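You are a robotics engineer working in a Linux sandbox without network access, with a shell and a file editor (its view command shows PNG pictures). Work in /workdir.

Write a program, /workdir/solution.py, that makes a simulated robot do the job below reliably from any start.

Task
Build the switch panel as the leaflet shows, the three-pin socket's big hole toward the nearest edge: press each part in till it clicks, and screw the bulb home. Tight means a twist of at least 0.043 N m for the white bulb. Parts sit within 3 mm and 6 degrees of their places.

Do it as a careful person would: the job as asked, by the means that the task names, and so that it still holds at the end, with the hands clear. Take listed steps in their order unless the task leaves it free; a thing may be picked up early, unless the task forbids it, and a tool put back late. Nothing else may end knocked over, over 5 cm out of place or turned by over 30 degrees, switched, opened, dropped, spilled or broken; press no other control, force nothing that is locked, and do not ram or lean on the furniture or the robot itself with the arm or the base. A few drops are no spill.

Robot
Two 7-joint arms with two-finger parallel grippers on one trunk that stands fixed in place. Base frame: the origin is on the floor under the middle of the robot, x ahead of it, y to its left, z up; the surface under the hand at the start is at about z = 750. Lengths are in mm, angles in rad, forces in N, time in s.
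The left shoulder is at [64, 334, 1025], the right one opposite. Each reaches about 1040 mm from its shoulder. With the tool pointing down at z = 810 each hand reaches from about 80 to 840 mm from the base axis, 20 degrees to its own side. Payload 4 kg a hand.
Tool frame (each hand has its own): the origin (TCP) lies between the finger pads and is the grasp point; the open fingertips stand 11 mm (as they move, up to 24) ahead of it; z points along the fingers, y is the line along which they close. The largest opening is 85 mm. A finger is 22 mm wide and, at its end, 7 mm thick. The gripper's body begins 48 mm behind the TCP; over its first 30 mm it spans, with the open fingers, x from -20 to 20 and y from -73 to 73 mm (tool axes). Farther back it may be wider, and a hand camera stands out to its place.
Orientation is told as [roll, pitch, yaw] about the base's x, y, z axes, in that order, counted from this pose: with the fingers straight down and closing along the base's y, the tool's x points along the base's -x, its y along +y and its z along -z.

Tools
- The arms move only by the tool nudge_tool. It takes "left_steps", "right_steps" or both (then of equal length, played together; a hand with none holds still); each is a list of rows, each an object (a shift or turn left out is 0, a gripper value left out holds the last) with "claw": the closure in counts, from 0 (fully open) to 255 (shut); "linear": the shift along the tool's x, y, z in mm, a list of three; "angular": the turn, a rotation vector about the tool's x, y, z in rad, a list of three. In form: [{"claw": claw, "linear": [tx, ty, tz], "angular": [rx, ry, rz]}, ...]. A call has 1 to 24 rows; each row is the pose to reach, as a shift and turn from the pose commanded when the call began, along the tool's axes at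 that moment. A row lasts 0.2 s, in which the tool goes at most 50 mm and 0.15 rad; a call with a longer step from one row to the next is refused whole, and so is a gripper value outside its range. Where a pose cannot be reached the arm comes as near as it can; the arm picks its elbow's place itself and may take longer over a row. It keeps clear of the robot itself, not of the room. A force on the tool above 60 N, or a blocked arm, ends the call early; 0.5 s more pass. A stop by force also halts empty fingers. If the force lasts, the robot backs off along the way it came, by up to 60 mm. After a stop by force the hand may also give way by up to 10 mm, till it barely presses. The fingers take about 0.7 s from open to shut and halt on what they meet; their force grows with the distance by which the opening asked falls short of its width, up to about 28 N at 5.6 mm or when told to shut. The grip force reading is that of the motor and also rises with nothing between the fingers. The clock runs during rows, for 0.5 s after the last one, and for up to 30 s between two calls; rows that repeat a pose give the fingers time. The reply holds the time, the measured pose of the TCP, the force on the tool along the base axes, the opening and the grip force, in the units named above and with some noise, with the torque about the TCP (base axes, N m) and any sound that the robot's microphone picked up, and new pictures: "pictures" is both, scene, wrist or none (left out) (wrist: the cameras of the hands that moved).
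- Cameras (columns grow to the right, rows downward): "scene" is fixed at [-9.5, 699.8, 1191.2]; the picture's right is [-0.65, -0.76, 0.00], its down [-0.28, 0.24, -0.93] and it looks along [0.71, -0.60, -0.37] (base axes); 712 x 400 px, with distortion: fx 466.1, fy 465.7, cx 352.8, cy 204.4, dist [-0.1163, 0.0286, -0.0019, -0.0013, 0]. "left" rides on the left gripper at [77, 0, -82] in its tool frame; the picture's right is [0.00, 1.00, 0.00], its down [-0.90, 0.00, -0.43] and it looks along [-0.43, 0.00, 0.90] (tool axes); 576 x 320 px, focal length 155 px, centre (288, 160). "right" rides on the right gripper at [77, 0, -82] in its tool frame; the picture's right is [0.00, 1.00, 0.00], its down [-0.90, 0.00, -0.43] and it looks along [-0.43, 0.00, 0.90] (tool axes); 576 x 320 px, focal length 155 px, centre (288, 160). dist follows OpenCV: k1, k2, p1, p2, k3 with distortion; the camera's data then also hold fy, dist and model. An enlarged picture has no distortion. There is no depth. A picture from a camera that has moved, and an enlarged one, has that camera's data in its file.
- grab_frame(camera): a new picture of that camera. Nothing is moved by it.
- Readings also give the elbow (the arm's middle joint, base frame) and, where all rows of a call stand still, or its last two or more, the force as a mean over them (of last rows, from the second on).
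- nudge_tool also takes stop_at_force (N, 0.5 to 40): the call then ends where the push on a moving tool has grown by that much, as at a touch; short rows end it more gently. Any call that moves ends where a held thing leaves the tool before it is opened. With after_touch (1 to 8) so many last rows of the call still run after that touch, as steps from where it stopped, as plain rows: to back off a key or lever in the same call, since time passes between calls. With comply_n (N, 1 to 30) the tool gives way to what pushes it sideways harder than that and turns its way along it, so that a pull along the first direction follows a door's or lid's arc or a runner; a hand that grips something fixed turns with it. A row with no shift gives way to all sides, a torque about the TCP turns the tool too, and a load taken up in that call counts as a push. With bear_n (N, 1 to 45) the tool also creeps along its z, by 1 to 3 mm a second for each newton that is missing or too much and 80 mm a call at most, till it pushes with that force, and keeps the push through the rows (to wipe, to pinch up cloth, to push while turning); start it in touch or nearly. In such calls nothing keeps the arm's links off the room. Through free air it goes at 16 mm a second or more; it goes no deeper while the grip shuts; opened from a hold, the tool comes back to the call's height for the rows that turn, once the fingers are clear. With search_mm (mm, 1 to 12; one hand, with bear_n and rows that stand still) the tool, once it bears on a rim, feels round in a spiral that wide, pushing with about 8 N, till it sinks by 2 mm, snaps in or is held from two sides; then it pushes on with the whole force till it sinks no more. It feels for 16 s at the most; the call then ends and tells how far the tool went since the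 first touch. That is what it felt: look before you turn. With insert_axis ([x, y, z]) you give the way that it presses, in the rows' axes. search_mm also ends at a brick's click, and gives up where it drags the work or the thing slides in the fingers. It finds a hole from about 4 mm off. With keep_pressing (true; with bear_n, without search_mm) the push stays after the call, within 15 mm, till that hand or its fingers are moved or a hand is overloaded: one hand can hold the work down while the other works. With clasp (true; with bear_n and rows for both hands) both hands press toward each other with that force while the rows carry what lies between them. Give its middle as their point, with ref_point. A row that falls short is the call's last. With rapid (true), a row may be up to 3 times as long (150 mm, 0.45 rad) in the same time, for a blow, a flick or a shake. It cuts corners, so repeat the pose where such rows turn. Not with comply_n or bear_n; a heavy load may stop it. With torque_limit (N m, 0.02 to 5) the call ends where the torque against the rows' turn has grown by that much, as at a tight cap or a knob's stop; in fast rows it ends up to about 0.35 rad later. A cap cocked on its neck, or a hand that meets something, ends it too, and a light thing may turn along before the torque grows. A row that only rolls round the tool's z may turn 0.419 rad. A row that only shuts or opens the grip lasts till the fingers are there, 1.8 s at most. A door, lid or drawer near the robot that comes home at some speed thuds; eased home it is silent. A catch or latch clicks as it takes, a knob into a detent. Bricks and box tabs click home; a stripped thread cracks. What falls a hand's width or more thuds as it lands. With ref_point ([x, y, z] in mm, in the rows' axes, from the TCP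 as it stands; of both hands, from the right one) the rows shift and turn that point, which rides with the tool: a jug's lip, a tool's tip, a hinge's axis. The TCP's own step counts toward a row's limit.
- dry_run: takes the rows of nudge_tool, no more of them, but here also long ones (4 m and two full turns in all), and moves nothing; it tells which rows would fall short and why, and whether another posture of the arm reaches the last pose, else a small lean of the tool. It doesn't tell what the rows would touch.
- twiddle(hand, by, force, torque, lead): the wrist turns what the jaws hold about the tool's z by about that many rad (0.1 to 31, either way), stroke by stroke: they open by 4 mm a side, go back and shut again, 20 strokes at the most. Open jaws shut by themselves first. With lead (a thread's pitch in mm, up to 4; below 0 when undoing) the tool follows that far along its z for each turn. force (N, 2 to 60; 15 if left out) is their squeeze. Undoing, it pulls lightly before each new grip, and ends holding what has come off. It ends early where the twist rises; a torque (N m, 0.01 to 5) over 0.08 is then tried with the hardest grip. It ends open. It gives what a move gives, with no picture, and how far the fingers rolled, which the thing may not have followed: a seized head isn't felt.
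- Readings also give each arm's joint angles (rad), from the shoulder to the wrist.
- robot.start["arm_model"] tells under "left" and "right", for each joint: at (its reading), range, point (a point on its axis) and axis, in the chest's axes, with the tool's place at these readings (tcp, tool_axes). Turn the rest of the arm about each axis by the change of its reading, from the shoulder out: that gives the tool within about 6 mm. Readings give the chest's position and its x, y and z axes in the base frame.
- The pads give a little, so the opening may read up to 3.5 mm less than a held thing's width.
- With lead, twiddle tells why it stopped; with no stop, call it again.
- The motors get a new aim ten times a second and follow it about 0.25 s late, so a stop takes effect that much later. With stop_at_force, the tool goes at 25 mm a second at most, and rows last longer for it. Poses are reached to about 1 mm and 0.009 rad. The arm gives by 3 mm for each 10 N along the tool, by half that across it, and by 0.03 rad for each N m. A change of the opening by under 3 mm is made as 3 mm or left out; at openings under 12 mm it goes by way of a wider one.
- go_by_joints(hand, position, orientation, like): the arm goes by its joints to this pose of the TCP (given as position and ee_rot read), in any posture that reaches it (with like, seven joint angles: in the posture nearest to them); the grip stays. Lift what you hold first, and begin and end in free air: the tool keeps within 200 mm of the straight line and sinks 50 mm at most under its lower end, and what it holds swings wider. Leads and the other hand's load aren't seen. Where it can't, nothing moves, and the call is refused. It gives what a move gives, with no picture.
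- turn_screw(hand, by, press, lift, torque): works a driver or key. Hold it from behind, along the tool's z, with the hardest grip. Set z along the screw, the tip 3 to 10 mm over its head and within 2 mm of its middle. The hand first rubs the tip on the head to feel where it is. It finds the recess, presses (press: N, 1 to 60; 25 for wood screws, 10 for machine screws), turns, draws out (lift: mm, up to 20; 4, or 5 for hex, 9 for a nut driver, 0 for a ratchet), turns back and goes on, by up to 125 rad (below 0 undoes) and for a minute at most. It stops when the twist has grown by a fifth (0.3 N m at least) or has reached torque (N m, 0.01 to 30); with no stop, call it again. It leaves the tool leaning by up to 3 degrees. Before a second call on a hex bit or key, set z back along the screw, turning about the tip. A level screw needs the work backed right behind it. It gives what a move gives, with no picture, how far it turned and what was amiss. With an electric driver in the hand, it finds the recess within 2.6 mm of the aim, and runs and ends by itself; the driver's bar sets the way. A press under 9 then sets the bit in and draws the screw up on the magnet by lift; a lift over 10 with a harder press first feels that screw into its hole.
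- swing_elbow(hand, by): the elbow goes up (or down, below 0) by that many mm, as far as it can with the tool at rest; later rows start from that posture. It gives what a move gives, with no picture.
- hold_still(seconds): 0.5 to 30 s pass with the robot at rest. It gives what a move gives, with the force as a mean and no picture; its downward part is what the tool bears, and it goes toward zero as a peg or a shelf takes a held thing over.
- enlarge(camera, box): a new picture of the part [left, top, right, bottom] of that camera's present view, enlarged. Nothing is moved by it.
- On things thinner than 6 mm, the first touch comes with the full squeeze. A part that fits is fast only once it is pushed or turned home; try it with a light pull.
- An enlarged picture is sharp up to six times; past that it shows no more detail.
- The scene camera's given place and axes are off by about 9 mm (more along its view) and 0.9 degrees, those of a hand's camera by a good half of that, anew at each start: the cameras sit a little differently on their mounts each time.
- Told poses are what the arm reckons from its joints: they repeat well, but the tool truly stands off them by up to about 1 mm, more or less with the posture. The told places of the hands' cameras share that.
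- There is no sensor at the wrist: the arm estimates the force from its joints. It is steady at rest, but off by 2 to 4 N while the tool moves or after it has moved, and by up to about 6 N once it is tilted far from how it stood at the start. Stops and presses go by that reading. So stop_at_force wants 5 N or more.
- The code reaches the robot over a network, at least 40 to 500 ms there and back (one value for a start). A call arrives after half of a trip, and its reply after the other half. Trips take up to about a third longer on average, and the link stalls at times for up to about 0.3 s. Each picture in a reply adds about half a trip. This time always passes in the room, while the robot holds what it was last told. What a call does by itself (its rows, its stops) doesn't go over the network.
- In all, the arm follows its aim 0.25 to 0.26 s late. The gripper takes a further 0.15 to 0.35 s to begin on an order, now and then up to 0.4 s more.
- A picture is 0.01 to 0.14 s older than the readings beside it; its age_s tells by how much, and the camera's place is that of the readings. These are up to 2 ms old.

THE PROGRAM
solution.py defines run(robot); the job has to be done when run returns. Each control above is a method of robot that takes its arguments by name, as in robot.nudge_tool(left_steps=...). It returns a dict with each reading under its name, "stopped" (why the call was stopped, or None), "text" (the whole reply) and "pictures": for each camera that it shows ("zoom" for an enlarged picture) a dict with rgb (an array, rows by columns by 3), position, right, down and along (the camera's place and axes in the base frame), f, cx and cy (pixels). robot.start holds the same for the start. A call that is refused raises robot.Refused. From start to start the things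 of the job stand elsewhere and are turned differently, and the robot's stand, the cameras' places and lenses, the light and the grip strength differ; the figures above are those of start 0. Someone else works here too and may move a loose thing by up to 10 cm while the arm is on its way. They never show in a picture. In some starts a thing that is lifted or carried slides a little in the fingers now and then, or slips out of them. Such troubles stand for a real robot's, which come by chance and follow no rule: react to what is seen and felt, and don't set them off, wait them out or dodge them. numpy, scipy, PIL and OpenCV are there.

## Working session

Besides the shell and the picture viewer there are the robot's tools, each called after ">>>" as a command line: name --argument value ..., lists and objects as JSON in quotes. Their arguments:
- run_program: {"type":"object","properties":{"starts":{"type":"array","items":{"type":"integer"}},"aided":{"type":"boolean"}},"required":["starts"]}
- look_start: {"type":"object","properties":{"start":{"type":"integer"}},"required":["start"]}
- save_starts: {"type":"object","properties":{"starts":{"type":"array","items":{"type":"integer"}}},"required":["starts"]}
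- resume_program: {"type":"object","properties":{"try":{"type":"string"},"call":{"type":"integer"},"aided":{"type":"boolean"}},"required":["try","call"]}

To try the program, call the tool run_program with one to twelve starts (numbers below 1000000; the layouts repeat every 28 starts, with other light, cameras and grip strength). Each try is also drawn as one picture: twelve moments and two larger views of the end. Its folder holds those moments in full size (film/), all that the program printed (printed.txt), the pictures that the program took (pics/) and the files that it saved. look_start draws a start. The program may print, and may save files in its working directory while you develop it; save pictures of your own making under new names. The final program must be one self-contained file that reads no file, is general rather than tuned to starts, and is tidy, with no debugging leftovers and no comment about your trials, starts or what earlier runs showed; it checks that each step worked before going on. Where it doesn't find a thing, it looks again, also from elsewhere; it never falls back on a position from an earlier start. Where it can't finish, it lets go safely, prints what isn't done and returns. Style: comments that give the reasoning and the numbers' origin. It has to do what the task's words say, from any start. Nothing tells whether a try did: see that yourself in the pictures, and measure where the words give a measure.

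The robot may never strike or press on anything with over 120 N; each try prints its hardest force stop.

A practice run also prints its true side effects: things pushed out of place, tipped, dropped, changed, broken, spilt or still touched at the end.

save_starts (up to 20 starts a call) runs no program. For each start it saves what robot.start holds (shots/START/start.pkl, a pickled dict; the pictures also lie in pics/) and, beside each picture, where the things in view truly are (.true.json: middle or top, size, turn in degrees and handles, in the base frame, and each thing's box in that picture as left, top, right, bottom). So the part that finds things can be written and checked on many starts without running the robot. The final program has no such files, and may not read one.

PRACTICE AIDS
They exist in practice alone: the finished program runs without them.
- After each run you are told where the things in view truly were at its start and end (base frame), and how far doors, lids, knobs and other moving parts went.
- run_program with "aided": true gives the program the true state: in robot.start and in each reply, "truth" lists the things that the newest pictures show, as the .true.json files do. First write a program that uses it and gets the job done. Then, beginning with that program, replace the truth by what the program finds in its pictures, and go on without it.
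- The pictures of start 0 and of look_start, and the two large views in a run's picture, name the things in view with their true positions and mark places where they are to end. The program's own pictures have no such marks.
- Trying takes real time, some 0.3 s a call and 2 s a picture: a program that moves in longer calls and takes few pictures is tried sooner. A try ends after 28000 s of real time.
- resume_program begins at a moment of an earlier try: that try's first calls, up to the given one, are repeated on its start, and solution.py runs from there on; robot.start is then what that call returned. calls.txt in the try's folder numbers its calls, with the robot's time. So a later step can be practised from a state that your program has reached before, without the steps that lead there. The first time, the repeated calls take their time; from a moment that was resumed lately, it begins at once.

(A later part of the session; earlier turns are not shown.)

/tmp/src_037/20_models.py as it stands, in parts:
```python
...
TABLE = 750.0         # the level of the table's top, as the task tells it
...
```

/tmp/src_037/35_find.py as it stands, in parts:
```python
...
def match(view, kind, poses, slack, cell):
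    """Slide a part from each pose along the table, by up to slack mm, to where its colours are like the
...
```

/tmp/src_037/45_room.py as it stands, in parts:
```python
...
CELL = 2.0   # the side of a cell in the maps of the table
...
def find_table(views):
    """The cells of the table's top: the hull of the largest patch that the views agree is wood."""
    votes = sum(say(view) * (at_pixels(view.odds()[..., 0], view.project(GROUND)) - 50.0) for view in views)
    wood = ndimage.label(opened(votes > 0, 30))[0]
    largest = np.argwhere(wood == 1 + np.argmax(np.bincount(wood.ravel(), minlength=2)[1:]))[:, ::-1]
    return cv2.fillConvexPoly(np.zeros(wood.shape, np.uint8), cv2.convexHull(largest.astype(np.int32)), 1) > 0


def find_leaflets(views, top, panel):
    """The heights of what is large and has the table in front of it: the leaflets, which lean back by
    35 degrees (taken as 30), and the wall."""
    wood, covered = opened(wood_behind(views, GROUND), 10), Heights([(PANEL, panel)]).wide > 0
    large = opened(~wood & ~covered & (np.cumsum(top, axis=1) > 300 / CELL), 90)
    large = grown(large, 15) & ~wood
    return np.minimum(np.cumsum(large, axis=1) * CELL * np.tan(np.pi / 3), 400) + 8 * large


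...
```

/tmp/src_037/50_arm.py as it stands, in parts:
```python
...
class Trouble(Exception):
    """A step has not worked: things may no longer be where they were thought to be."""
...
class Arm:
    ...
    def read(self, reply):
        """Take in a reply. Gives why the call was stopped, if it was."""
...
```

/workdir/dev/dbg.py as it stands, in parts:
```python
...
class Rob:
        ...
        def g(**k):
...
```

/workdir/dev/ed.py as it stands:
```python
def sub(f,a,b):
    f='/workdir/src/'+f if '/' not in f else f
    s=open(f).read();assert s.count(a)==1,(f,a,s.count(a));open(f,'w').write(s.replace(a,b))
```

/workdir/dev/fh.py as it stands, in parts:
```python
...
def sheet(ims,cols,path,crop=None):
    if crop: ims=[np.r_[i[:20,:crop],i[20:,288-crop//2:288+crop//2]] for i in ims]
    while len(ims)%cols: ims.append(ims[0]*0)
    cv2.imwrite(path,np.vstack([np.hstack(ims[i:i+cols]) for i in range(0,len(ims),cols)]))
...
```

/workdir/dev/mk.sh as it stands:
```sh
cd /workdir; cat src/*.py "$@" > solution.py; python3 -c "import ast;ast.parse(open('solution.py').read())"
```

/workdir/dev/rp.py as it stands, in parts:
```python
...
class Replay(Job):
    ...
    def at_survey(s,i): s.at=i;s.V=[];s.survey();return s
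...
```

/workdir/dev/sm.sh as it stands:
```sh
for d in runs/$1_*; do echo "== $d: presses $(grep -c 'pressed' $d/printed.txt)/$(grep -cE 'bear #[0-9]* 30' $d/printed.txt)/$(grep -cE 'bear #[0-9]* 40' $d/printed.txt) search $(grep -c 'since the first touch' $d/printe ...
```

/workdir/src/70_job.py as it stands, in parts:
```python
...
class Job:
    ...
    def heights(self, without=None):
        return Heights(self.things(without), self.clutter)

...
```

View /workdir/view/m.png

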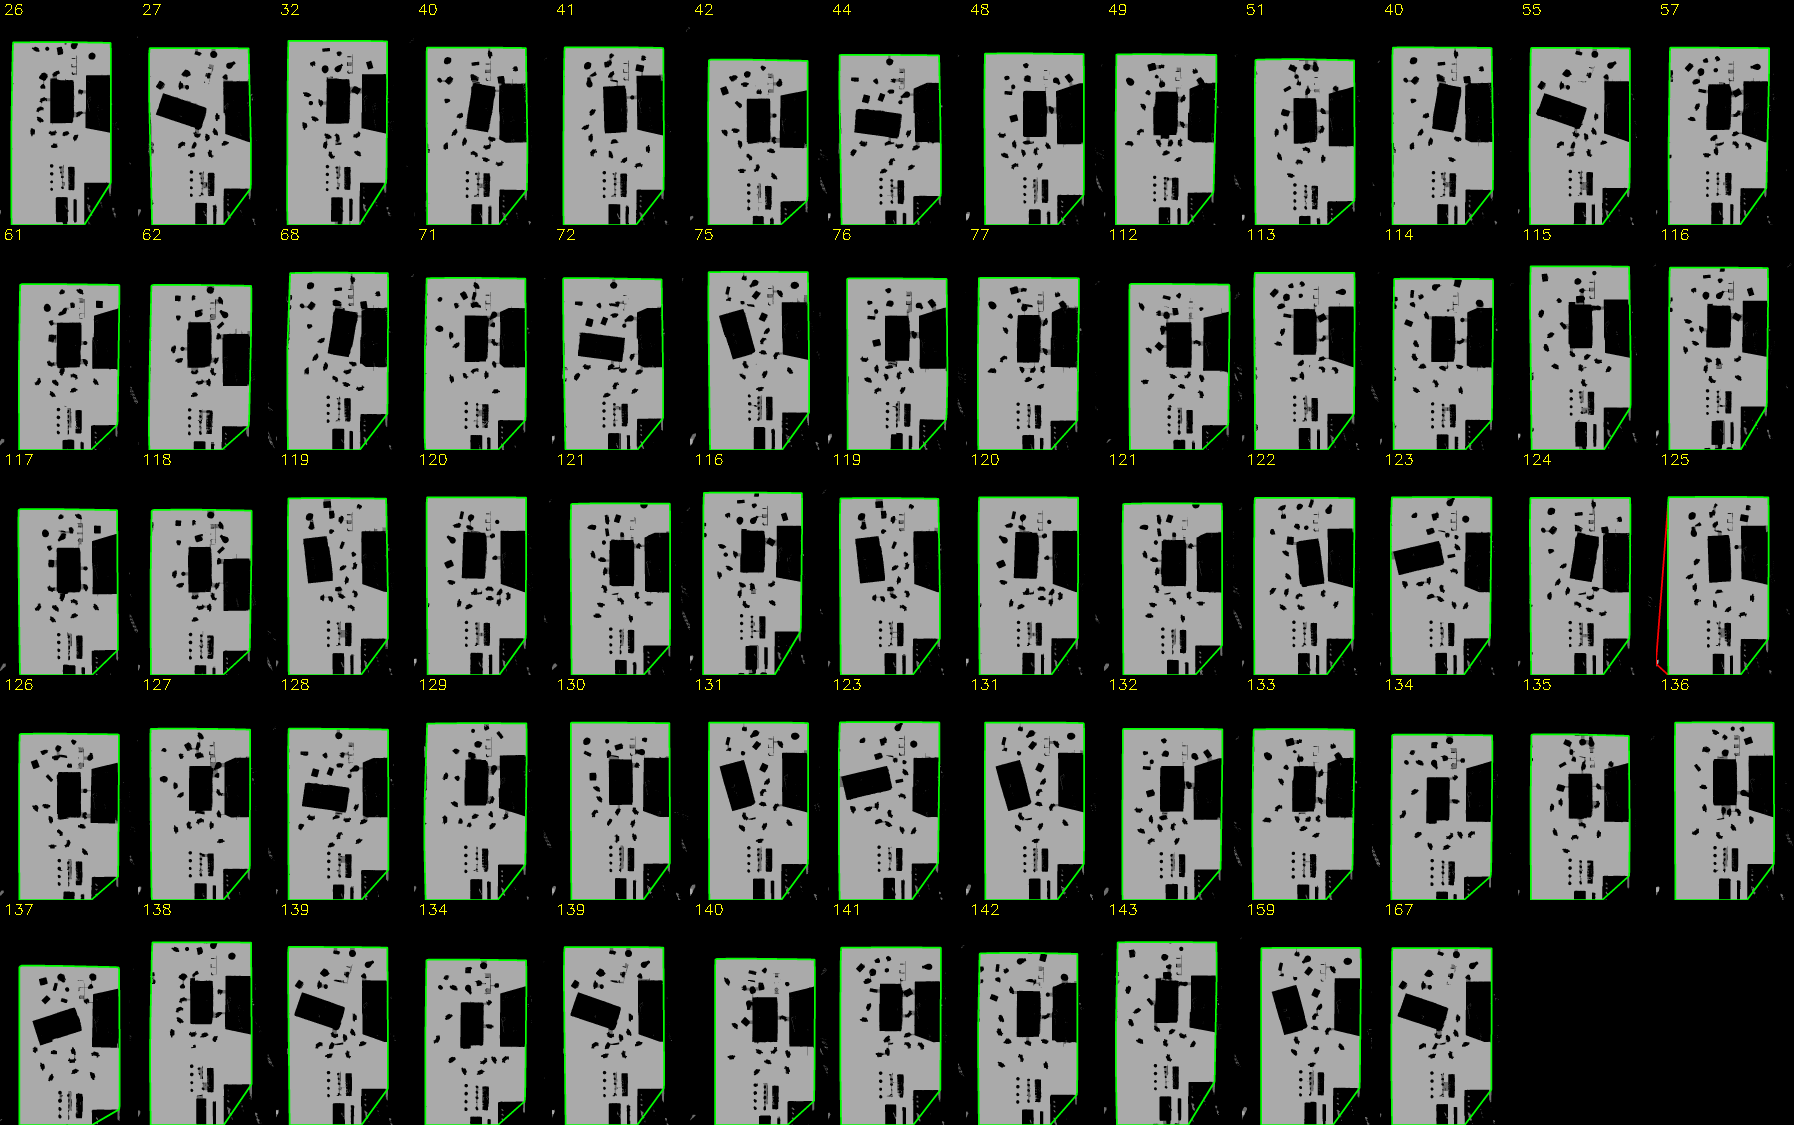

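```bash
cd /workdir; export OMP_NUM_THREADS=1 OPENBLAS_NUM_THREADS=1; cat > /tmp/e.py <<'E'
exec(open('dev/ed.py').read())
sub('45_room.py','''    """The cells of the table's top: the hull of the largest patch that the views agree is wood."""''','''    """The cells of the table's top: the hull of the patches over a hand's size that the views agree are wood.
    There may be more than one, as a row of things can cut a corner off."""''')
sub('45_room.py','''    largest = np.argwhere(wood == 1 + np.argmax(np.bincount(wood.ravel(), minlength=2)[1:]))[:, ::-1]
    return cv2.fillConvexPoly(np.zeros(wood.shape, np.uint8), cv2.convexHull(largest.astype(np.int32)), 1) > 0''','''    large = np.argwhere((wood > 0) & (np.bincount(wood.ravel())[wood] > (100 / CELL) ** 2))[:, ::-1]
    if not len(large):
        raise Trouble("the table isn't to be seen")
    return cv2.fillConvexPoly(np.zeros(wood.shape, np.uint8), cv2.convexHull(large.astype(np.int32)), 1) > 0''')
sub('45_room.py','''    return np.minimum(np.cumsum(large, axis=1) * CELL * np.tan(np.pi / 3), 400) + 8 * large''','''    heights = np.minimum(np.cumsum(large, axis=1) * CELL * np.tan(np.pi / 3), 400) + 8 * large
    # Some of the print passes for wood, so notches in a leaflet's foot are filled.
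    return ndimage.grey_closing(heights, (int(160 / CELL) | 1, 1))''')
E
python3 /tmp/e.py; cat > /tmp/q.py <<'E'
exec(open('/workdir/dev/rp.py').read())
import io,contextlib
_fp=find_parts
def find_parts(*a):
    global FF,A;A=a;FF=_fp(*a);return FF
ims=[]
for run in ['036_start135','037_start140','036_start136','036_start131','036_start138','037_start143']:
    with contextlib.redirect_stdout(io.StringIO()): j=Replay(run).at_survey(0)
    print(run,len(FF),[(g.kind.name,round(float(g.score),2)) for g in FF if g.score<.6])
    H=j.heights(None);im=cv2.applyColorMap(np.clip((H.top-TABLE)*2,0,255).astype('u1'),cv2.COLORMAP_JET)
    cv2.drawContours(im,cv2.findContours(A[3].astype('u1'),cv2.RETR_LIST,cv2.CHAIN_APPROX_NONE)[0],-1,(255,255,255),1)
    ims.append(cv2.resize(im[120:-120,:500],None,fx=.7,fy=.7,interpolation=cv2.INTER_AREA))
sheet(ims,6,'view/m.png')
E
python3 /tmp/q.py
```

```text
036_start135 18 [('black plug', 0.58)]
037_start140 18 [('white switch', 0.59), ('black plug', 0.57), ('two-pin socket', 0.57)]
036_start136 18 [('white switch', 0.6), ('black plug', 0.56)]
036_start131 18 [('white switch', 0.59)]
036_start138 18 []
037_start143 18 [('black plug', 0.57)]
```

View /workdir/view/m.png

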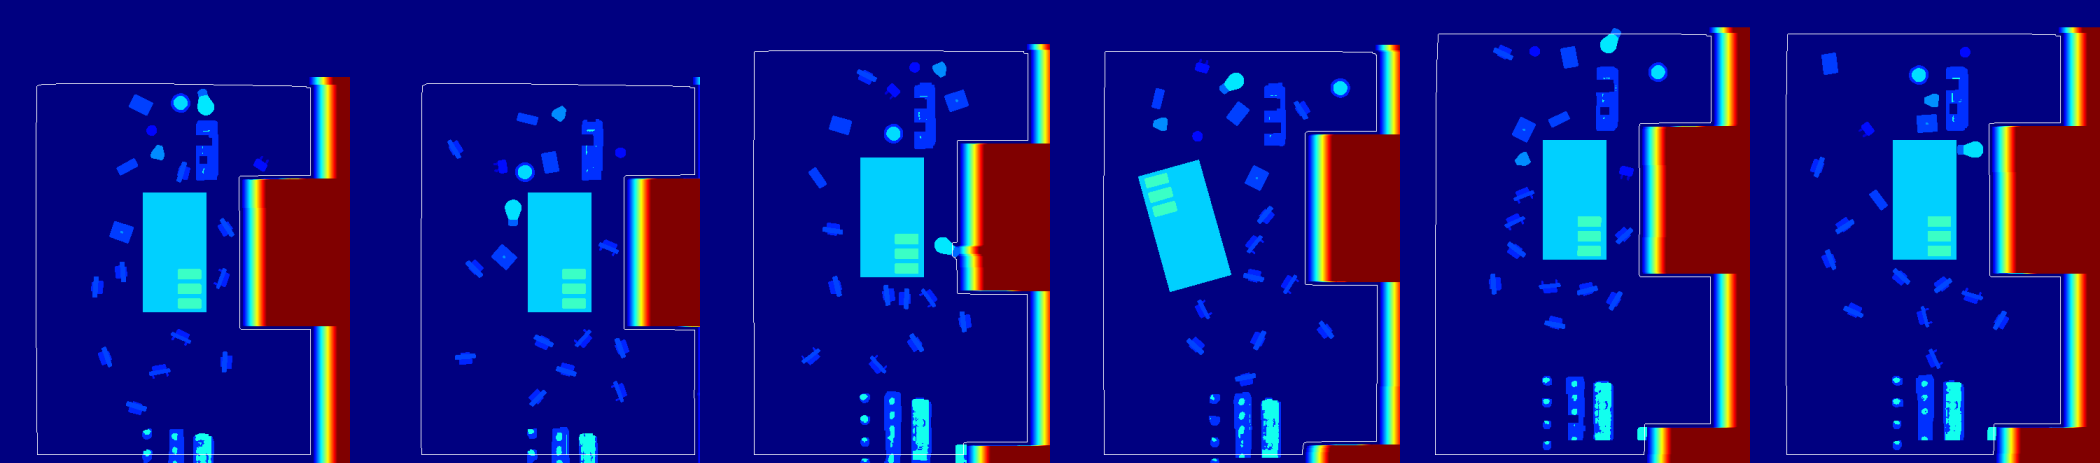

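```bash
cd /workdir; sh dev/mk.sh dev/dbg.py; awk 'length>120' src/*.py
```

```text
(no output)
```

>>> run_program --starts '[168,196,163,164,161,160,144,165]' --aided true

```text
start 168: the program ran to its end; ended at 1456 s after 709 calls; force stops 0; side effects: none; picture: runs/038_start168/film.png
truly, at the start (base frame, mm): switch panel box middle [698.0, 60.0, 777.0], turned -90.0 degrees; white switch middle [458.0, 105.0, 762.0], turned -46.0 degrees; white switch middle [719.0, 396.0, 762.0], turned -73.0 degrees; white switch middle [633.0, 474.0, 762.0], turned -135.0 degrees; white switch middle [876.0, 332.0, 762.0], turned -20.0 degrees; white switch middle [430.0, 363.0, 762.0], turned 84.0 degrees; white switch middle [651.0, 318.0, 762.0], turned 116.0 degrees; porcelain fuse middle [840.0, 47.0, 762.0], turned -67.0 degrees; porcelain fuse middle [767.0, 307.0, 762.0], turned 42.0 degrees; porcelain fuse middle [869.0, 458.0, 762.0], turned -20.0 degrees; red indicator middle [402.0, -237.0, 762.0], turned -31.0 degrees; two-pin socket middle [607.0, -321.0, 762.0], turned 104.0 degrees; three-pin socket middle [672.0, -197.0, 762.0], turned 169.0 degrees; fan regulator middle [540.0, 74.0, 767.0], turned -48.0 degrees; batten holder middle [599.0, -168.0, 772.0], turned 82.0 degrees; blue knob middle [873.0, -225.0, 758.0], turned -101.0 degrees
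truly, at the end (base frame, mm): switch panel box middle [697.0, 60.0, 777.0], turned -90.0 degrees; white switch middle [652.0, 85.0, 791.0], turned -90.0 degrees; white switch middle [652.0, 45.0, 791.0], turned 90.0 degrees; white switch middle [652.0, 125.0, 791.0], turned -90.0 degrees; white switch middle [652.0, 5.0, 791.0], turned 90.0 degrees; white switch middle [652.0, 205.0, 791.0], turned 90.0 degrees; white switch middle [652.0, 165.0, 791.0], turned -90.0 degrees; porcelain fuse middle [740.0, 206.0, 811.0], turned 90.0 degrees; porcelain fuse middle [739.0, 122.0, 811.0], turned 91.0 degrees; porcelain fuse middle [740.0, 164.0, 811.0], turned 90.0 degrees; red indicator middle [651.0, -35.0, 791.0], turned 90.0 degrees; two-pin socket middle [651.0, -80.0, 788.0], turned -90.0 degrees; three-pin socket middle [739.0, 70.0, 788.0], turned -90.0 degrees; fan regulator middle [739.0, 8.0, 794.0], turned -90.0 degrees; batten holder middle [739.0, -66.0, 802.0], turned 0.0 degrees; blue knob middle [739.0, 8.0, 809.0], turned -97.0 degrees
................................................................................................................................................................................................................................................................................................................................................................................................................................................................................................................................................................................................................................................................................................................................................................................................................................................................................................................................................................................................................................................................................................................................................................................................................................................................................................................................................................................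...................................................................................................................................................................................................................................................................................................................................................................................................................................................................................................................................................................................................................................................................................................................................................................................................................................................................................................................................................................................................................................................................................................................................................................................................................

start 196: the program ran to its end; ended at 1260 s after 596 calls; force stops 0; side effects: none; picture: runs/038_start196/film.png
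truly, at the start (base frame, mm): switch panel box middle [698.0, 60.0, 777.0], turned -90.0 degrees; white switch middle [458.0, 105.0, 762.0], turned -46.0 degrees; white switch middle [719.0, 396.0, 762.0], turned -73.0 degrees; white switch middle [633.0, 474.0, 762.0], turned -135.0 degrees; white switch middle [876.0, 332.0, 762.0], turned -20.0 degrees; white switch middle [430.0, 363.0, 762.0], turned 84.0 degrees; white switch middle [651.0, 318.0, 762.0], turned 116.0 degrees; porcelain fuse middle [840.0, 47.0, 762.0], turned -67.0 degrees; porcelain fuse middle [767.0, 307.0, 762.0], turned 42.0 degrees; porcelain fuse middle [869.0, 458.0, 762.0], turned -20.0 degrees; red indicator middle [402.0, -237.0, 762.0], turned -31.0 degrees; two-pin socket middle [607.0, -321.0, 762.0], turned 104.0 degrees; three-pin socket middle [672.0, -197.0, 762.0], turned 169.0 degrees; fan regulator middle [540.0, 74.0, 767.0], turned -48.0 degrees; batten holder middle [599.0, -168.0, 772.0], turned 82.0 degrees; blue knob middle [873.0, -225.0, 758.0], turned -101.0 degrees
truly, at the end (base frame, mm): switch panel box middle [698.0, 60.0, 777.0], turned -90.0 degrees; white switch middle [652.0, 85.0, 791.0], turned -90.0 degrees; white switch middle [652.0, 45.0, 791.0], turned 90.0 degrees; white switch middle [653.0, 125.0, 791.0], turned -90.0 degrees; white switch middle [652.0, 5.0, 791.0], turned 90.0 degrees; white switch middle [653.0, 205.0, 791.0], turned 90.0 degrees; white switch middle [653.0, 165.0, 791.0], turned -90.0 degrees; porcelain fuse middle [740.0, 206.0, 811.0], turned 90.0 degrees; porcelain fuse middle [740.0, 122.0, 811.0], turned 90.0 degrees; porcelain fuse middle [740.0, 164.0, 811.0], turned 90.0 degrees; red indicator middle [652.0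, -35.0, 790.0], turned 90.0 degrees; two-pin socket middle [652.0, -80.0, 788.0], turned -90.0 degrees; three-pin socket middle [740.0, 70.0, 788.0], turned -90.0 degrees; fan regulator middle [740.0, 8.0, 794.0], turned 90.0 degrees; batten holder middle [740.0, -66.0, 802.0], turned 0.0 degrees; blue knob middle [740.0, 8.0, 809.0], turned -87.0 degrees
.........................................................................................................................................................................................................................................................................................................................................................................................................................................................................................................................................................................................................................................................................................................................................................................................................................................................................................................................................................................................................................................................................................................................................................................................................................................................................................................................................................................................................................................................................................................................................................................................................................................................................................................................................................................................................................................................................................................................................................................................................................................................................................................................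..........................................................................................................................................................................................................................................................................................................................................................................................................................................................................

start 163: the program ran to its end; ended at 1412 s after 675 calls; force stops 0; side effects: none; picture: runs/038_start163/film.png
truly, at the start (base frame, mm): switch panel box middle [598.0, 60.0, 777.0], turned -90.0 degrees; white switch middle [377.0, 158.0, 762.0], turned 5.0 degrees; white switch middle [399.0, 360.0, 762.0], turned 160.0 degrees; white switch middle [745.0, 373.0, 762.0], turned 3.0 degrees; white switch middle [743.0, -9.0, 762.0], turned 146.0 degrees; white switch middle [486.0, 505.0, 762.0], turned 106.0 degrees; white switch middle [445.0, 116.0, 762.0], turned 176.0 degrees; porcelain fuse middle [732.0, 134.0, 762.0], turned 20.0 degrees; porcelain fuse middle [616.0, 303.0, 762.0], turned -66.0 degrees; porcelain fuse middle [554.0, 400.0, 762.0], turned -100.0 degrees; red indicator middle [624.0, -168.0, 762.0], turned 17.0 degrees; two-pin socket middle [463.0, -184.0, 762.0], turned -119.0 degrees; three-pin socket middle [502.0, -362.0, 762.0], turned 116.0 degrees; fan regulator middle [446.0, 2.0, 767.0], turned -71.0 degrees; batten holder middle [614.0, -367.0, 772.0], turned -173.0 degrees; blue knob middle [533.0, -288.0, 758.0], turned 106.0 degrees
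truly, at the end (base frame, mm): switch panel box middle [596.0, 60.0, 777.0], turned -89.0 degrees; white switch middle [550.0, 124.0, 791.0], turned -89.0 degrees; white switch middle [549.0, 204.0, 791.0], turned 91.0 degrees; white switch middle [550.0, 84.0, 791.0], turned -89.0 degrees; white switch middle [549.0, 164.0, 791.0], turned -89.0 degrees; white switch middle [551.0, 44.0, 791.0], turned 91.0 degrees; white switch middle [551.0, 4.0, 791.0], turned 91.0 degrees; porcelain fuse middle [637.0, 122.0, 811.0], turned 91.0 degrees; porcelain fuse middle [637.0, 164.0, 811.0], turned -89.0 degrees; porcelain fuse middle [636.0, 206.0, 811.0], turned -89.0 degrees; red indicator middle [552.0, -36.0, 790.0], turned -89.0 degrees; two-pin socket middle [552.0, -81.0, 788.0], turned 91.0 degrees; three-pin socket middle [638.0, 70.0, 788.0], turned -89.0 degrees; fan regulator middle [639.0, 8.0, 794.0], turned 91.0 degrees; batten holder middle [640.0, -66.0, 802.0], turned 2.0 degrees; blue knob middle [639.0, 8.0, 809.0], turned 17.0 degrees
................................................................................................................................................................................................................................................................................................................................................................................................................................................................................................................................................................................................................................................................................................................................................................................................................................................................................................................................................................................................................................................................................................................................................................................................................................................................................................................................................................................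...................................................................................................................................................................................................................................................................................................................................................................................................................................................................................................................................................................................................................................................................................................................................................................................................................................................................................................................................................................................................................................................................................................................................................................................................................

start 164: the program ran to its end; ended at 1152 s after 574 calls; force stops 0; side effects: none; picture: runs/038_start164/film.png
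truly, at the start (base frame, mm): switch panel box middle [648.0, -40.0, 777.0], turned -90.0 degrees; white switch middle [684.0, 193.0, 762.0], turned -178.0 degrees; white switch middle [479.0, -7.0, 762.0], turned -82.0 degrees; white switch middle [856.0, 258.0, 762.0], turned -7.0 degrees; white switch middle [638.0, 182.0, 762.0], turned -6.0 degrees; white switch middle [486.0, 158.0, 762.0], turned 167.0 degrees; white switch middle [715.0, 322.0, 762.0], turned 145.0 degrees; porcelain fuse middle [753.0, 190.0, 762.0], turned -36.0 degrees; porcelain fuse middle [416.0, 357.0, 762.0], turned 53.0 degrees; porcelain fuse middle [606.0, 383.0, 762.0], turned 138.0 degrees; red indicator middle [573.0, -440.0, 762.0], turned 115.0 degrees; two-pin socket middle [436.0, -153.0, 762.0], turned -35.0 degrees; three-pin socket middle [501.0, -303.0, 762.0], turned -74.0 degrees; fan regulator middle [833.0, -373.0, 767.0], turned 71.0 degrees; batten holder middle [652.0, -279.0, 772.0], turned -92.0 degrees; blue knob middle [714.0, -468.0, 758.0], turned -68.0 degrees
truly, at the end (base frame, mm): switch panel box middle [647.0, -38.0, 777.0], turned -89.0 degrees; white switch middle [601.0, 26.0, 791.0], turned -90.0 degrees; white switch middle [601.0, -54.0, 791.0], turned 91.0 degrees; white switch middle [600.0, 66.0, 791.0], turned -89.0 degrees; white switch middle [601.0, -14.0, 791.0], turned -89.0 degrees; white switch middle [600.0, 106.0, 791.0], turned 91.0 degrees; white switch middle [602.0, -94.0, 791.0], turned 91.0 degrees; porcelain fuse middle [688.0, 24.0, 811.0], turned 91.0 degrees; porcelain fuse middle [688.0, 66.0, 811.0], turned 91.0 degrees; porcelain fuse middle [687.0, 108.0, 811.0], turned 91.0 degrees; red indicator middle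 [602.0, -134.0, 790.0], turned -90.0 degrees; two-pin socket middle [602.0, -179.0, 788.0], turned 91.0 degrees; three-pin socket middle [689.0, -28.0, 788.0], turned -90.0 degrees; fan regulator middle [689.0, -90.0, 794.0], turned 91.0 degrees; batten holder middle [690.0, -164.0, 802.0], turned 90.0 degrees; blue knob middle [689.0, -90.0, 809.0], turned -158.0 degrees
........................................................................................................................................................................................................................................................................................................................................................................................................................................................................................................................................................................................................................................................................................................................................................................................................................................................................................................................................................................................................................................................................................................................................................................................................................................................................................................................................................................................................................................................................................................................................................................................................................................................................................................................................................................................................................................................................................................................................................................................................................................................................................................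...........................................................................................................................................................................................................................................................................................................................................................................................................................................................................................

start 161: the program ran to its end; ended at 1447 s after 625 calls; force stops 1, the hardest at 60 N; side effects: none; picture: runs/038_start161/film.png
truly, at the start (base frame, mm): switch panel box middle [598.0, 10.0, 777.0], turned -90.0 degrees; white switch middle [416.0, -52.0, 762.0], turned -34.0 degrees; white switch middle [735.0, 103.0, 762.0], turned -30.0 degrees; white switch middle [604.0, 332.0, 762.0], turned -112.0 degrees; white switch middle [703.0, 386.0, 762.0], turned 65.0 degrees; white switch middle [551.0, 251.0, 762.0], turned -30.0 degrees; white switch middle [641.0, 257.0, 762.0], turned 32.0 degrees; porcelain fuse middle [717.0, 251.0, 762.0], turned -178.0 degrees; porcelain fuse middle [404.0, 161.0, 762.0], turned -125.0 degrees; porcelain fuse middle [319.0, 256.0, 762.0], turned -81.0 degrees; red indicator middle [732.0, -113.0, 762.0], turned 19.0 degrees; two-pin socket middle [561.0, -378.0, 762.0], turned 99.0 degrees; three-pin socket middle [863.0, -262.0, 762.0], turned 146.0 degrees; fan regulator middle [481.0, -380.0, 767.0], turned -105.0 degrees; batten holder middle [316.0, -241.0, 772.0], turned 42.0 degrees; blue knob middle [518.0, -293.0, 758.0], turned -10.0 degrees
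truly, at the end (base frame, mm): switch panel box middle [598.0, 10.0, 777.0], turned -90.0 degrees; white switch middle [552.0, 75.0, 791.0], turned -90.0 degrees; white switch middle [552.0, 115.0, 791.0], turned -90.0 degrees; white switch middle [552.0, -5.0, 791.0], turned 90.0 degrees; white switch middle [553.0, 155.0, 791.0], turned 90.0 degrees; white switch middle [552.0, 35.0, 791.0], turned -90.0 degrees; white switch middle [552.0, -45.0, 791.0], turned 90.0 degrees; porcelain fuse middle [640.0, 71.0, 811.0], turned 90.0 degrees; porcelain fuse middle [640.0, 113.0, 811.0], turned 90.0 degrees; porcelain fuse middle [640.0, 155.0, 811.0], turned 90.0 degrees; red indicator middle [552.0, -85.0, 790.0], turned -90.0 degrees; two-pin socket middle [552.0, -130.0, 788.0], turned -90.0 degrees; three-pin socket middle [640.0, 20.0, 788.0], turned -90.0 degrees; fan regulator middle [640.0, -42.0, 794.0], turned 90.0 degrees; batten holder middle [640.0, -116.0, 802.0], turned -91.0 degrees; blue knob middle [640.0, -42.0, 809.0], turned -100.0 degrees
.......................................................................................................................................................................................................................................................................................................................................................................................................................................................................................................................................................................................................................................................................................................................................................................................................................................................................................................................................................................................................................................................................................................................................................................................................................................................................................................................................................................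............................................................................................................................................................................................................................................................................................................................................................................................................................................................................................................................................................................................................................................................................................................................................................................................................................................................................................................................................................................................................................................................................................................................................................................................................................

start 160: the program ran to its end; ended at 1116 s after 531 calls; force stops 0; side effects: none; picture: runs/038_start160/film.png
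truly, at the start (base frame, mm): switch panel box middle [648.0, 10.0, 777.0], turned -90.0 degrees; white switch middle [689.0, 425.0, 762.0], turned -150.0 degrees; white switch middle [413.0, 345.0, 762.0], turned -70.0 degrees; white switch middle [559.0, 323.0, 762.0], turned -16.0 degrees; white switch middle [485.0, 250.0, 762.0], turned 170.0 degrees; white switch middle [751.0, 269.0, 762.0], turned 145.0 degrees; white switch middle [582.0, 239.0, 762.0], turned 77.0 degrees; porcelain fuse middle [389.0, 176.0, 762.0], turned 97.0 degrees; porcelain fuse middle [660.0, 311.0, 762.0], turned -168.0 degrees; porcelain fuse middle [488.0, 429.0, 762.0], turned -122.0 degrees; red indicator middle [782.0, -22.0, 762.0], turned -17.0 degrees; two-pin socket middle [444.0, -150.0, 762.0], turned 96.0 degrees; three-pin socket middle [916.0, -279.0, 762.0], turned -35.0 degrees; fan regulator middle [482.0, 45.0, 767.0], turned -105.0 degrees; batten holder middle [595.0, -273.0, 772.0], turned -15.0 degrees; blue knob middle [480.0, -202.0, 758.0], turned -70.0 degrees
truly, at the end (base frame, mm): switch panel box middle [646.0, 10.0, 777.0], turned -89.0 degrees; white switch middle [601.0, -46.0, 791.0], turned 91.0 degrees; white switch middle [598.0, 154.0, 791.0], turned 90.0 degrees; white switch middle [600.0, 34.0, 791.0], turned -90.0 degrees; white switch middle [600.0, -6.0, 791.0], turned 91.0 degrees; white switch middle [599.0, 114.0, 791.0], turned -89.0 degrees; white switch middle [599.0, 74.0, 791.0], turned -89.0 degrees; porcelain fuse middle [686.0, 114.0, 811.0], turned -89.0 degrees; porcelain fuse middle [687.0, 72.0, 811.0], turned 91.0 degrees; porcelain fuse middle [686.0, 157.0, 811.0], turned -90.0 degrees; red indicator middle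 [601.0, -86.0, 790.0], turned 90.0 degrees; two-pin socket middle [601.0, -131.0, 788.0], turned -89.0 degrees; three-pin socket middle [688.0, 20.0, 788.0], turned -89.0 degrees; fan regulator middle [688.0, -42.0, 794.0], turned 91.0 degrees; batten holder middle [689.0, -116.0, 802.0], turned -89.0 degrees; blue knob middle [688.0, -42.0, 809.0], turned -159.0 degrees
.........................................................................................................................................................................................................................................................................................................................................................................................................................................................................................................................................................................................................................................................................................................................................................................................................................................................................................................................................................................................................................................................................................................................................................................................................................................................................................................................................................................................................................................................................................................................................................................................................................................................................................................................................................................................................................................................................................................................................................................................................................................................................................................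..........................................................................................................................................................................................................................................................................................................................................................................................................................................................................................

start 144: the program ran to its end; ended at 1273 s after 563 calls; force stops 0; side effects: none; picture: runs/038_start144/film.png
truly, at the start (base frame, mm): switch panel box middle [598.0, -90.0, 777.0], turned -90.0 degrees; white switch middle [461.0, -72.0, 762.0], turned -16.0 degrees; white switch middle [342.0, 102.0, 762.0], turned -13.0 degrees; white switch middle [760.0, 324.0, 762.0], turned -58.0 degrees; white switch middle [420.0, 49.0, 762.0], turned 116.0 degrees; white switch middle [504.0, 253.0, 762.0], turned -170.0 degrees; white switch middle [522.0, 184.0, 762.0], turned 114.0 degrees; porcelain fuse middle [551.0, 341.0, 762.0], turned 139.0 degrees; porcelain fuse middle [597.0, 195.0, 762.0], turned -10.0 degrees; porcelain fuse middle [753.0, 174.0, 762.0], turned 57.0 degrees; red indicator middle [356.0, -135.0, 762.0], turned 107.0 degrees; two-pin socket middle [504.0, -497.0, 762.0], turned -95.0 degrees; three-pin socket middle [847.0, -374.0, 762.0], turned -18.0 degrees; fan regulator middle [741.0, -169.0, 767.0], turned 121.0 degrees; batten holder middle [496.0, -348.0, 772.0], turned 158.0 degrees; blue knob middle [385.0, -70.0, 758.0], turned -163.0 degrees
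truly, at the end (base frame, mm): switch panel box middle [598.0, -89.0, 777.0], turned -90.0 degrees; white switch middle [552.0, -24.0, 791.0], turned -90.0 degrees; white switch middle [552.0, -64.0, 791.0], turned -90.0 degrees; white switch middle [552.0, -104.0, 791.0], turned 90.0 degrees; white switch middle [552.0, 16.0, 791.0], turned 91.0 degrees; white switch middle [552.0, 56.0, 791.0], turned 90.0 degrees; white switch middle [552.0, -144.0, 791.0], turned 91.0 degrees; porcelain fuse middle [639.0, -27.0, 811.0], turned 91.0 degrees; porcelain fuse middle [639.0, 57.0, 811.0], turned 90.0 degrees; porcelain fuse middle [639.0, 15.0, 811.0], turned 90.0 degrees; red indicator middle [552.0, -184.0, 790.0], turned -90.0 degrees; two-pin socket middle [552.0, -229.0, 788.0], turned 90.0 degrees; three-pin socket middle [640.0, -79.0, 788.0], turned -90.0 degrees; fan regulator middle [640.0, -141.0, 794.0], turned 90.0 degrees; batten holder middle [640.0, -215.0, 802.0], turned 0.0 degrees; blue knob middle [640.0, -141.0, 809.0], turned 122.0 degrees
.....................................................................................................................................................................................................................................................................................................................................................................................................................................................................................................................................................................................................................................................................................................................................................................................................................................................................................................................................................................................................................................................................................................................................................................................................................................................................................................................................................................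..............................................................................................................................................................................................................................................................................................................................................................................................................................................................................................................................................................................................................................................................................................................................................................................................................................................................................................................................................................................................................................................................................................................................................................................................................................

start 165: the program ran to its end; ended at 1169 s after 564 calls; force stops 0; side effects: none; picture: runs/038_start165/film.png
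truly, at the start (base frame, mm): switch panel box middle [557.0, 94.0, 777.0], turned -18.0 degrees; white switch middle [527.0, 316.0, 762.0], turned -90.0 degrees; white switch middle [695.0, 461.0, 762.0], turned -115.0 degrees; white switch middle [433.0, 430.0, 762.0], turned -15.0 degrees; white switch middle [682.0, 309.0, 762.0], turned 162.0 degrees; white switch middle [830.0, 493.0, 762.0], turned -19.0 degrees; white switch middle [499.0, 514.0, 762.0], turned 25.0 degrees; porcelain fuse middle [850.0, 331.0, 762.0], turned -73.0 degrees; porcelain fuse middle [674.0, 378.0, 762.0], turned 85.0 degrees; porcelain fuse middle [377.0, 291.0, 762.0], turned 2.0 degrees; red indicator middle [607.0, -97.0, 764.0], turned -75.0 degrees; two-pin socket middle [533.0, -202.0, 762.0], turned 15.0 degrees; three-pin socket middle [464.0, -104.0, 762.0], turned -135.0 degrees; fan regulator middle [443.0, -244.0, 767.0], turned -105.0 degrees; batten holder middle [832.0, -294.0, 772.0], turned -8.0 degrees; blue knob middle [634.0, -184.0, 758.0], turned 43.0 degrees
truly, at the end (base frame, mm): switch panel box middle [553.0, 94.0, 777.0], turned -17.0 degrees; white switch middle [439.0, 80.0, 791.0], turned -17.0 degrees; white switch middle [592.0, 34.0, 791.0], turned 163.0 degrees; white switch middle [516.0, 58.0, 791.0], turned 163.0 degrees; white switch middle [554.0, 46.0, 791.0], turned 163.0 degrees; white switch middle [401.0, 92.0, 791.0], turned -18.0 degrees; white switch middle [478.0, 69.0, 791.0], turned -17.0 degrees; porcelain fuse middle [506.0, 152.0, 811.0], turned 162.0 degrees; porcelain fuse middle [426.0, 177.0, 811.0], turned 164.0 degrees; porcelain fuse middle [466.0, 165.0, 811.0], turned 163.0 degrees; red indicator middle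 [630.0, 22.0, 790.0], turned 162.0 degrees; two-pin socket middle [673.0, 8.0, 788.0], turned -17.0 degrees; three-pin socket middle [556.0, 137.0, 788.0], turned -17.0 degrees; fan regulator middle [615.0, 118.0, 794.0], turned 163.0 degrees; batten holder middle [686.0, 97.0, 802.0], turned -17.0 degrees; blue knob middle [615.0, 118.0, 809.0], turned -5.0 degrees
..............................................................................................................................................................................................................................................................................................................................................................................................................................................................................................................................................................................................................................................................................................................................................................................................................................................................................................................................................................................................................................................................................................................................................................................................................................................................................................................................................................................................................................................................................................................................................................................................................................................................................................................................................................................................................................................................................................................................................................................................................................................................................................................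.....................................................................................................................................................................................................................................................................................................................................................................................................................................................................................
```

```bash
cd /workdir; sh dev/sm.sh 038 14; grep -A14 -E "DRAG|askew" runs/038*/printed.txt | grep -E "DRAG|askew|Looking" | cut -c6-175; grep -B14 -A8 HARDEST runs/038_start161/printed.txt | cut -c1-260
```

```text
== runs/038_start144: presses 9/2/0 search 11 askew 1 thud 0 The panel is built.
LA: the white switch isn't in the fingers
  NEW [('white switch', [463.0, 17.0, 762.0], 0.19)]
== runs/038_start160: presses 8/0/0 search 13 askew 1 thud 0 The panel is built.
== runs/038_start161: presses 12/1/1 search 14 askew 0 thud 0 The panel is built.
  t=1038 #474 DRAG green plug right [ 821.9 -346.4  759.1] 19 [-91.9 -77.1   0. ]
LA: the green plug isn't where it was seen
  NEW [('green plug', [806.0, -362.0, 759.0], 0.0)]
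      #589 nudge_tool heard: snap /  passed its limit at 60 N 
      #589 HARDEST 60
== runs/038_start163: presses 10/1/0 search 12 askew 0 thud 0 The panel is built.
LA: the white switch isn't where it was seen
  NEW [('white switch', [474.0, -27.0, 762.0], 0.19)]
  t=1046 #528 DRAG green plug right [ 848.8 -198.2  759.1] 29 [-75.2 -27.4   0. ]
LA: the green plug isn't where it was seen
  NEW [('green plug', [822.0, -210.0, 759.0], 0.0)]
  t=1122 #581 DRAG green plug right [ 822.1 -209.5  759.1] 19 [-40.  -69.3   0. ]
== runs/038_start164: presses 12/2/1 search 12 askew 0 thud 0 The panel is built.
== runs/038_start165: presses 8/0/0 search 12 askew 1 thud 0 The panel is built.
== runs/038_start168: presses 14/2/2 search 13 askew 0 thud 0 The panel is built.
      #4 go_by_joints 
LA: the left arm was stopped on its way: stopped in row 6 (left hand): the held thing left the tool; the commanded pose is now the
  NEW [('white switch', [696.0, 389.0, 762.0], 0.19), ('fuse', [756.0, 410.0, 763.0], -0.27)]
LA: the right arm was stopped on its way: stopped in row 11 (right hand): the held thing left the tool; the commanded pose is now 
  NEW [('three-pin socket', [409.0, -19.0, 766.0], 1.0)]
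== runs/038_start196: presses 12/0/0 search 12 askew 0 thud 0 The panel is built.
038_start144/printed.txt:  t=335 #148 three-pin socket right [ 845.9 -374.5  766. ] 29 > 29 [374. 240. 766.] w 64 short 0.0 cost 1.8 askew slack 10
038_start160/printed.txt:  t=301 #148 three-pin socket right [ 916.2 -278.9  766.1] 40 > 40 [362. 214. 766.] w 60 short 0.0 cost 1.3 askew slack 10
038_start161/printed.txt:  t=1038 #474 DRAG green plug right [ 821.9 -346.4  759.1] 19 [-91.9 -77.1   0. ]
038_start161/printed.txt-Looking again: the green plug isn't where it was seen
038_start163/printed.txt:  t=1046 #528 DRAG green plug right [ 848.8 -198.2  759.1] 29 [-75.2 -27.4   0. ]
038_start163/printed.txt-Looking again: the green plug isn't where it was seen
038_start163/printed.txt:  t=1122 #581 DRAG green plug right [ 822.1 -209.5  759.1] 19 [-40.  -69.3   0. ]
038_start165/printed.txt:  t=896 #465 green plug right [790.8 -85.8 758.9] 19 > 19 [ 562.  -143.5  759. ] w 36 short 0.0 cost 1.4 askew slack 10
    fit157 see_held q 0.42 [641.3  20.4 847.7] [ 0.2  1.1 -0.6 -0.2  0.1 -0. ] 
    fit158 see_held q 0.79 [641.4  21.3 848. ] [ 0.3  2.  -0.3  0.5  0.1 -0.1] 
    fit159 see_panel q 0.87 [598.4   9.3 791.9] [-0.1 -0.3 -0.1  0.  -0.  -0. ] E [ 0.4 -0.6  0.4] -0
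    line #577  z 845.8 err [ 0.3 -0.2  0.3] 0.2 deg F [ 0.5 -2.6 -0.9] w 38.1
    line #578 14 z 837.1 err [-0.4  1.5  2.6] 0.3 deg F [-0.6 -1.9  5.9] w 38.1
      #579 nudge_tool the right tool went since the first touch: [0.1, 2.2, -1.8]
    bear #579 10 ['search_mm'] z 834.8 d [ 0.3  2.  -2.3] 1.1 deg F [0.8 0.5 5.6] w 38.1
    bear #580 20 ['comply_n'] z 834.3 d [ 0.4  0.1 -0.5] 0.7 deg F [-2.1 -2.  20.3] w 38.1
    fit160 see_panel q 0.85 [598.3   9.6 792.1] [-0.1  0.2  0.1 -0.   0.   0. ] E [ 0.3 -0.5  0.6] -0
      #586 nudge_tool stopped in row 5 (right hand): force
    line #586 6 z 852.7 err [ 0.2 -0.  11.9] 0.2 deg F [ 1.1 -0.1  1.5] w 0.0
    bear #587 20 ['comply_n'] z 851.9 d [ 1.2 -1.  -0.8] 0.7 deg F [-1.4 -2.9 18.6] w 0.0
    bear #588 30 ['comply_n'] z 851.4 d [ 0.6 -0.2 -0.5] 1.0 deg F [-1.6 -2.3 30. ] w 0.0
      #589 nudge_tool heard: snap / stopped in row 9 (right hand): the force on the tool passed its limit at 60 N (the readings are from after the stop); the commanded pose is now the measured one
      #589 HARDEST 60
    bear #589 40 ['comply_n'] z 847.6 d [-2.2 -1.3 -3.8] 1.2 deg F [-0.1 -1.8  1.1] w 0.0
    pressed right 8
    fit161 see_part q 0.71 [ 559.1 -268.8  762. ] [ 1.3  0.8  0.  -0.1 -0.   0.5] 
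    fit162 see_part q 0.71 [ 559.2 -268.8  761.9] [-1.6  0.8 -0.  -0.1 -0.   0.6] 
    fit163 see_part q 0.71 [ 559.  -268.8  762. ] [ 4.1  0.8  0.  -0.1  0.   0.3] 
    fit164 see_part q 0.71 [ 559.1 -268.8  761.9] [ 1.3 -2.2 -0.  -0.1 -0.   0.5] 
    fit165 see_part q 0.71 [ 559.1 -268.8  762. ] [ 1.3  3.7  0.  -0.1 -0.   0.5] 
  t=1306 #592 bulb right [ 559.1 -268.8  762. ] 28v > 50 (126, 42, 20.7) w 45.0 short 0.0 cost 0.7  slack 16
```

```bash
cd /workdir; cat > /tmp/q.py <<'E'
import glob,re
for f in sorted(glob.glob('runs/03[678]*/printed.txt')):
    L=open(f).read().split('\n');cur=''
    for i,l in enumerate(L):
        if l.startswith('  t='): cur=l
        if re.match(r'    bear #\d+ 30',l):
            m=re.match(r'  t=\d+ #\d+ (\D+) (left|right) \[.*?\] (.*)',cur)
            seq=[]
            for k in L[i-3:i+12]:
                b=re.match(r"    bear #\d+ (\d+) \S+ z \S+ d (\[.*?\]) (\S+) deg F (\[.*?\]) w (\S+)",k)
                if b and b[1]!='10': seq.append('%s:dz%s'%(b[1],b[2].strip('[]').split()[-1]))
                if 'snap' in k: seq.append('SNAP')
                if 'pressed' in k: seq.append(k.strip()+' w'+w);break
                if b: w=b[5]
            print(f[5:17],m[1],re.sub(r' cost.*','',m[3]),'|',' '.join(seq))
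E
python3 /tmp/q.py
```

```text
036_start133 fan regulator 0 > 0 (52, 42, 0) w 57 short 0.0 | 20:dz-0.4 SNAP 30:dz-0.9 pressed right 1 w37.2
036_start134 green plug 39v > 50 (140, -46, 8) w 36 short 0.0 | 20:dz-12.2 30:dz-9. 40:dz0. pressed right 2 w0.0
036_start134 green plug 39v > 50 (140, -46, 8) w 36 short 0.0 | 20:dz-16.2 30:dz-2.9 40:dz-0.4 pressed right 8v w0.0
036_start135 black plug 10 > 9 (-10, 42, 8) w 36 short 0.0 | 20:dz-1.2 30:dz-0.5 40:dz-0.7 pressed right 30 w0.0
036_start139 green plug 0 > 0 (140, -46, 8) w 36 short 0.0 | 20:dz-22.6 30:dz-0.1 40:dz0. pressed right 1 w0.0
036_start139 green plug 0 > 0 (140, -46, 8) w 36 short 0.0 | 20:dz-23.1 30:dz0. 40:dz0. pressed right 1 w0.0
037_start139 fuse 50v > 39 (-104, 42, 13) w 60 short 5.8 | 20:dz-1.7 SNAP 30:dz-4.6 pressed left 0 w0.0
038_start144 fuse 50v > 39 (-104, 42, 13) w 60 short 5.8 | 20:dz-2. SNAP 30:dz-2.6 pressed left 7 w0.0
038_start144 white switch 29v > 49 (55, -46, 0) w 57 short 8.8 | 20:dz-2.4 SNAP 30:dz-3.8 pressed left 8 w36.7
038_start161 black plug 10 > 9 (-10, 42, 8) w 38 short 0.0 | 20:dz-0.8 30:dz-0.5 SNAP 40:dz-3.8 pressed right 8 w0.0
038_start163 white switch 28v > 50 (-65, -46, 0) w 57 short 8.8 | 20:dz-3. SNAP 30:dz-4. pressed right 7 w38.4
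038_start164 fan regulator 19 > 19 (52, 42, 0) w 48 short 5.9 | 20:dz-0.8 SNAP 30:dz-1.3 pressed right 7 w38.0
038_start164 black plug 19 > 19 (-10, 42, 8) w 38 short 0.0 | 20:dz-2. 30:dz-0.7 40:dz-0.5 pressed right 6 w0.0
038_start168 black plug 21 > 19 (-10, 42, 8) w 36 short 0.0 | 20:dz-2.2 30:dz-0.3 40:dz-0.9 pressed right 46 w0.0
038_start168 black plug 21 > 19 (-10, 42, 8) w 36 short 0.0 | 20:dz-0.4 30:dz-0.5 SNAP 40:dz-2.8 pressed right 32v w0.0
```

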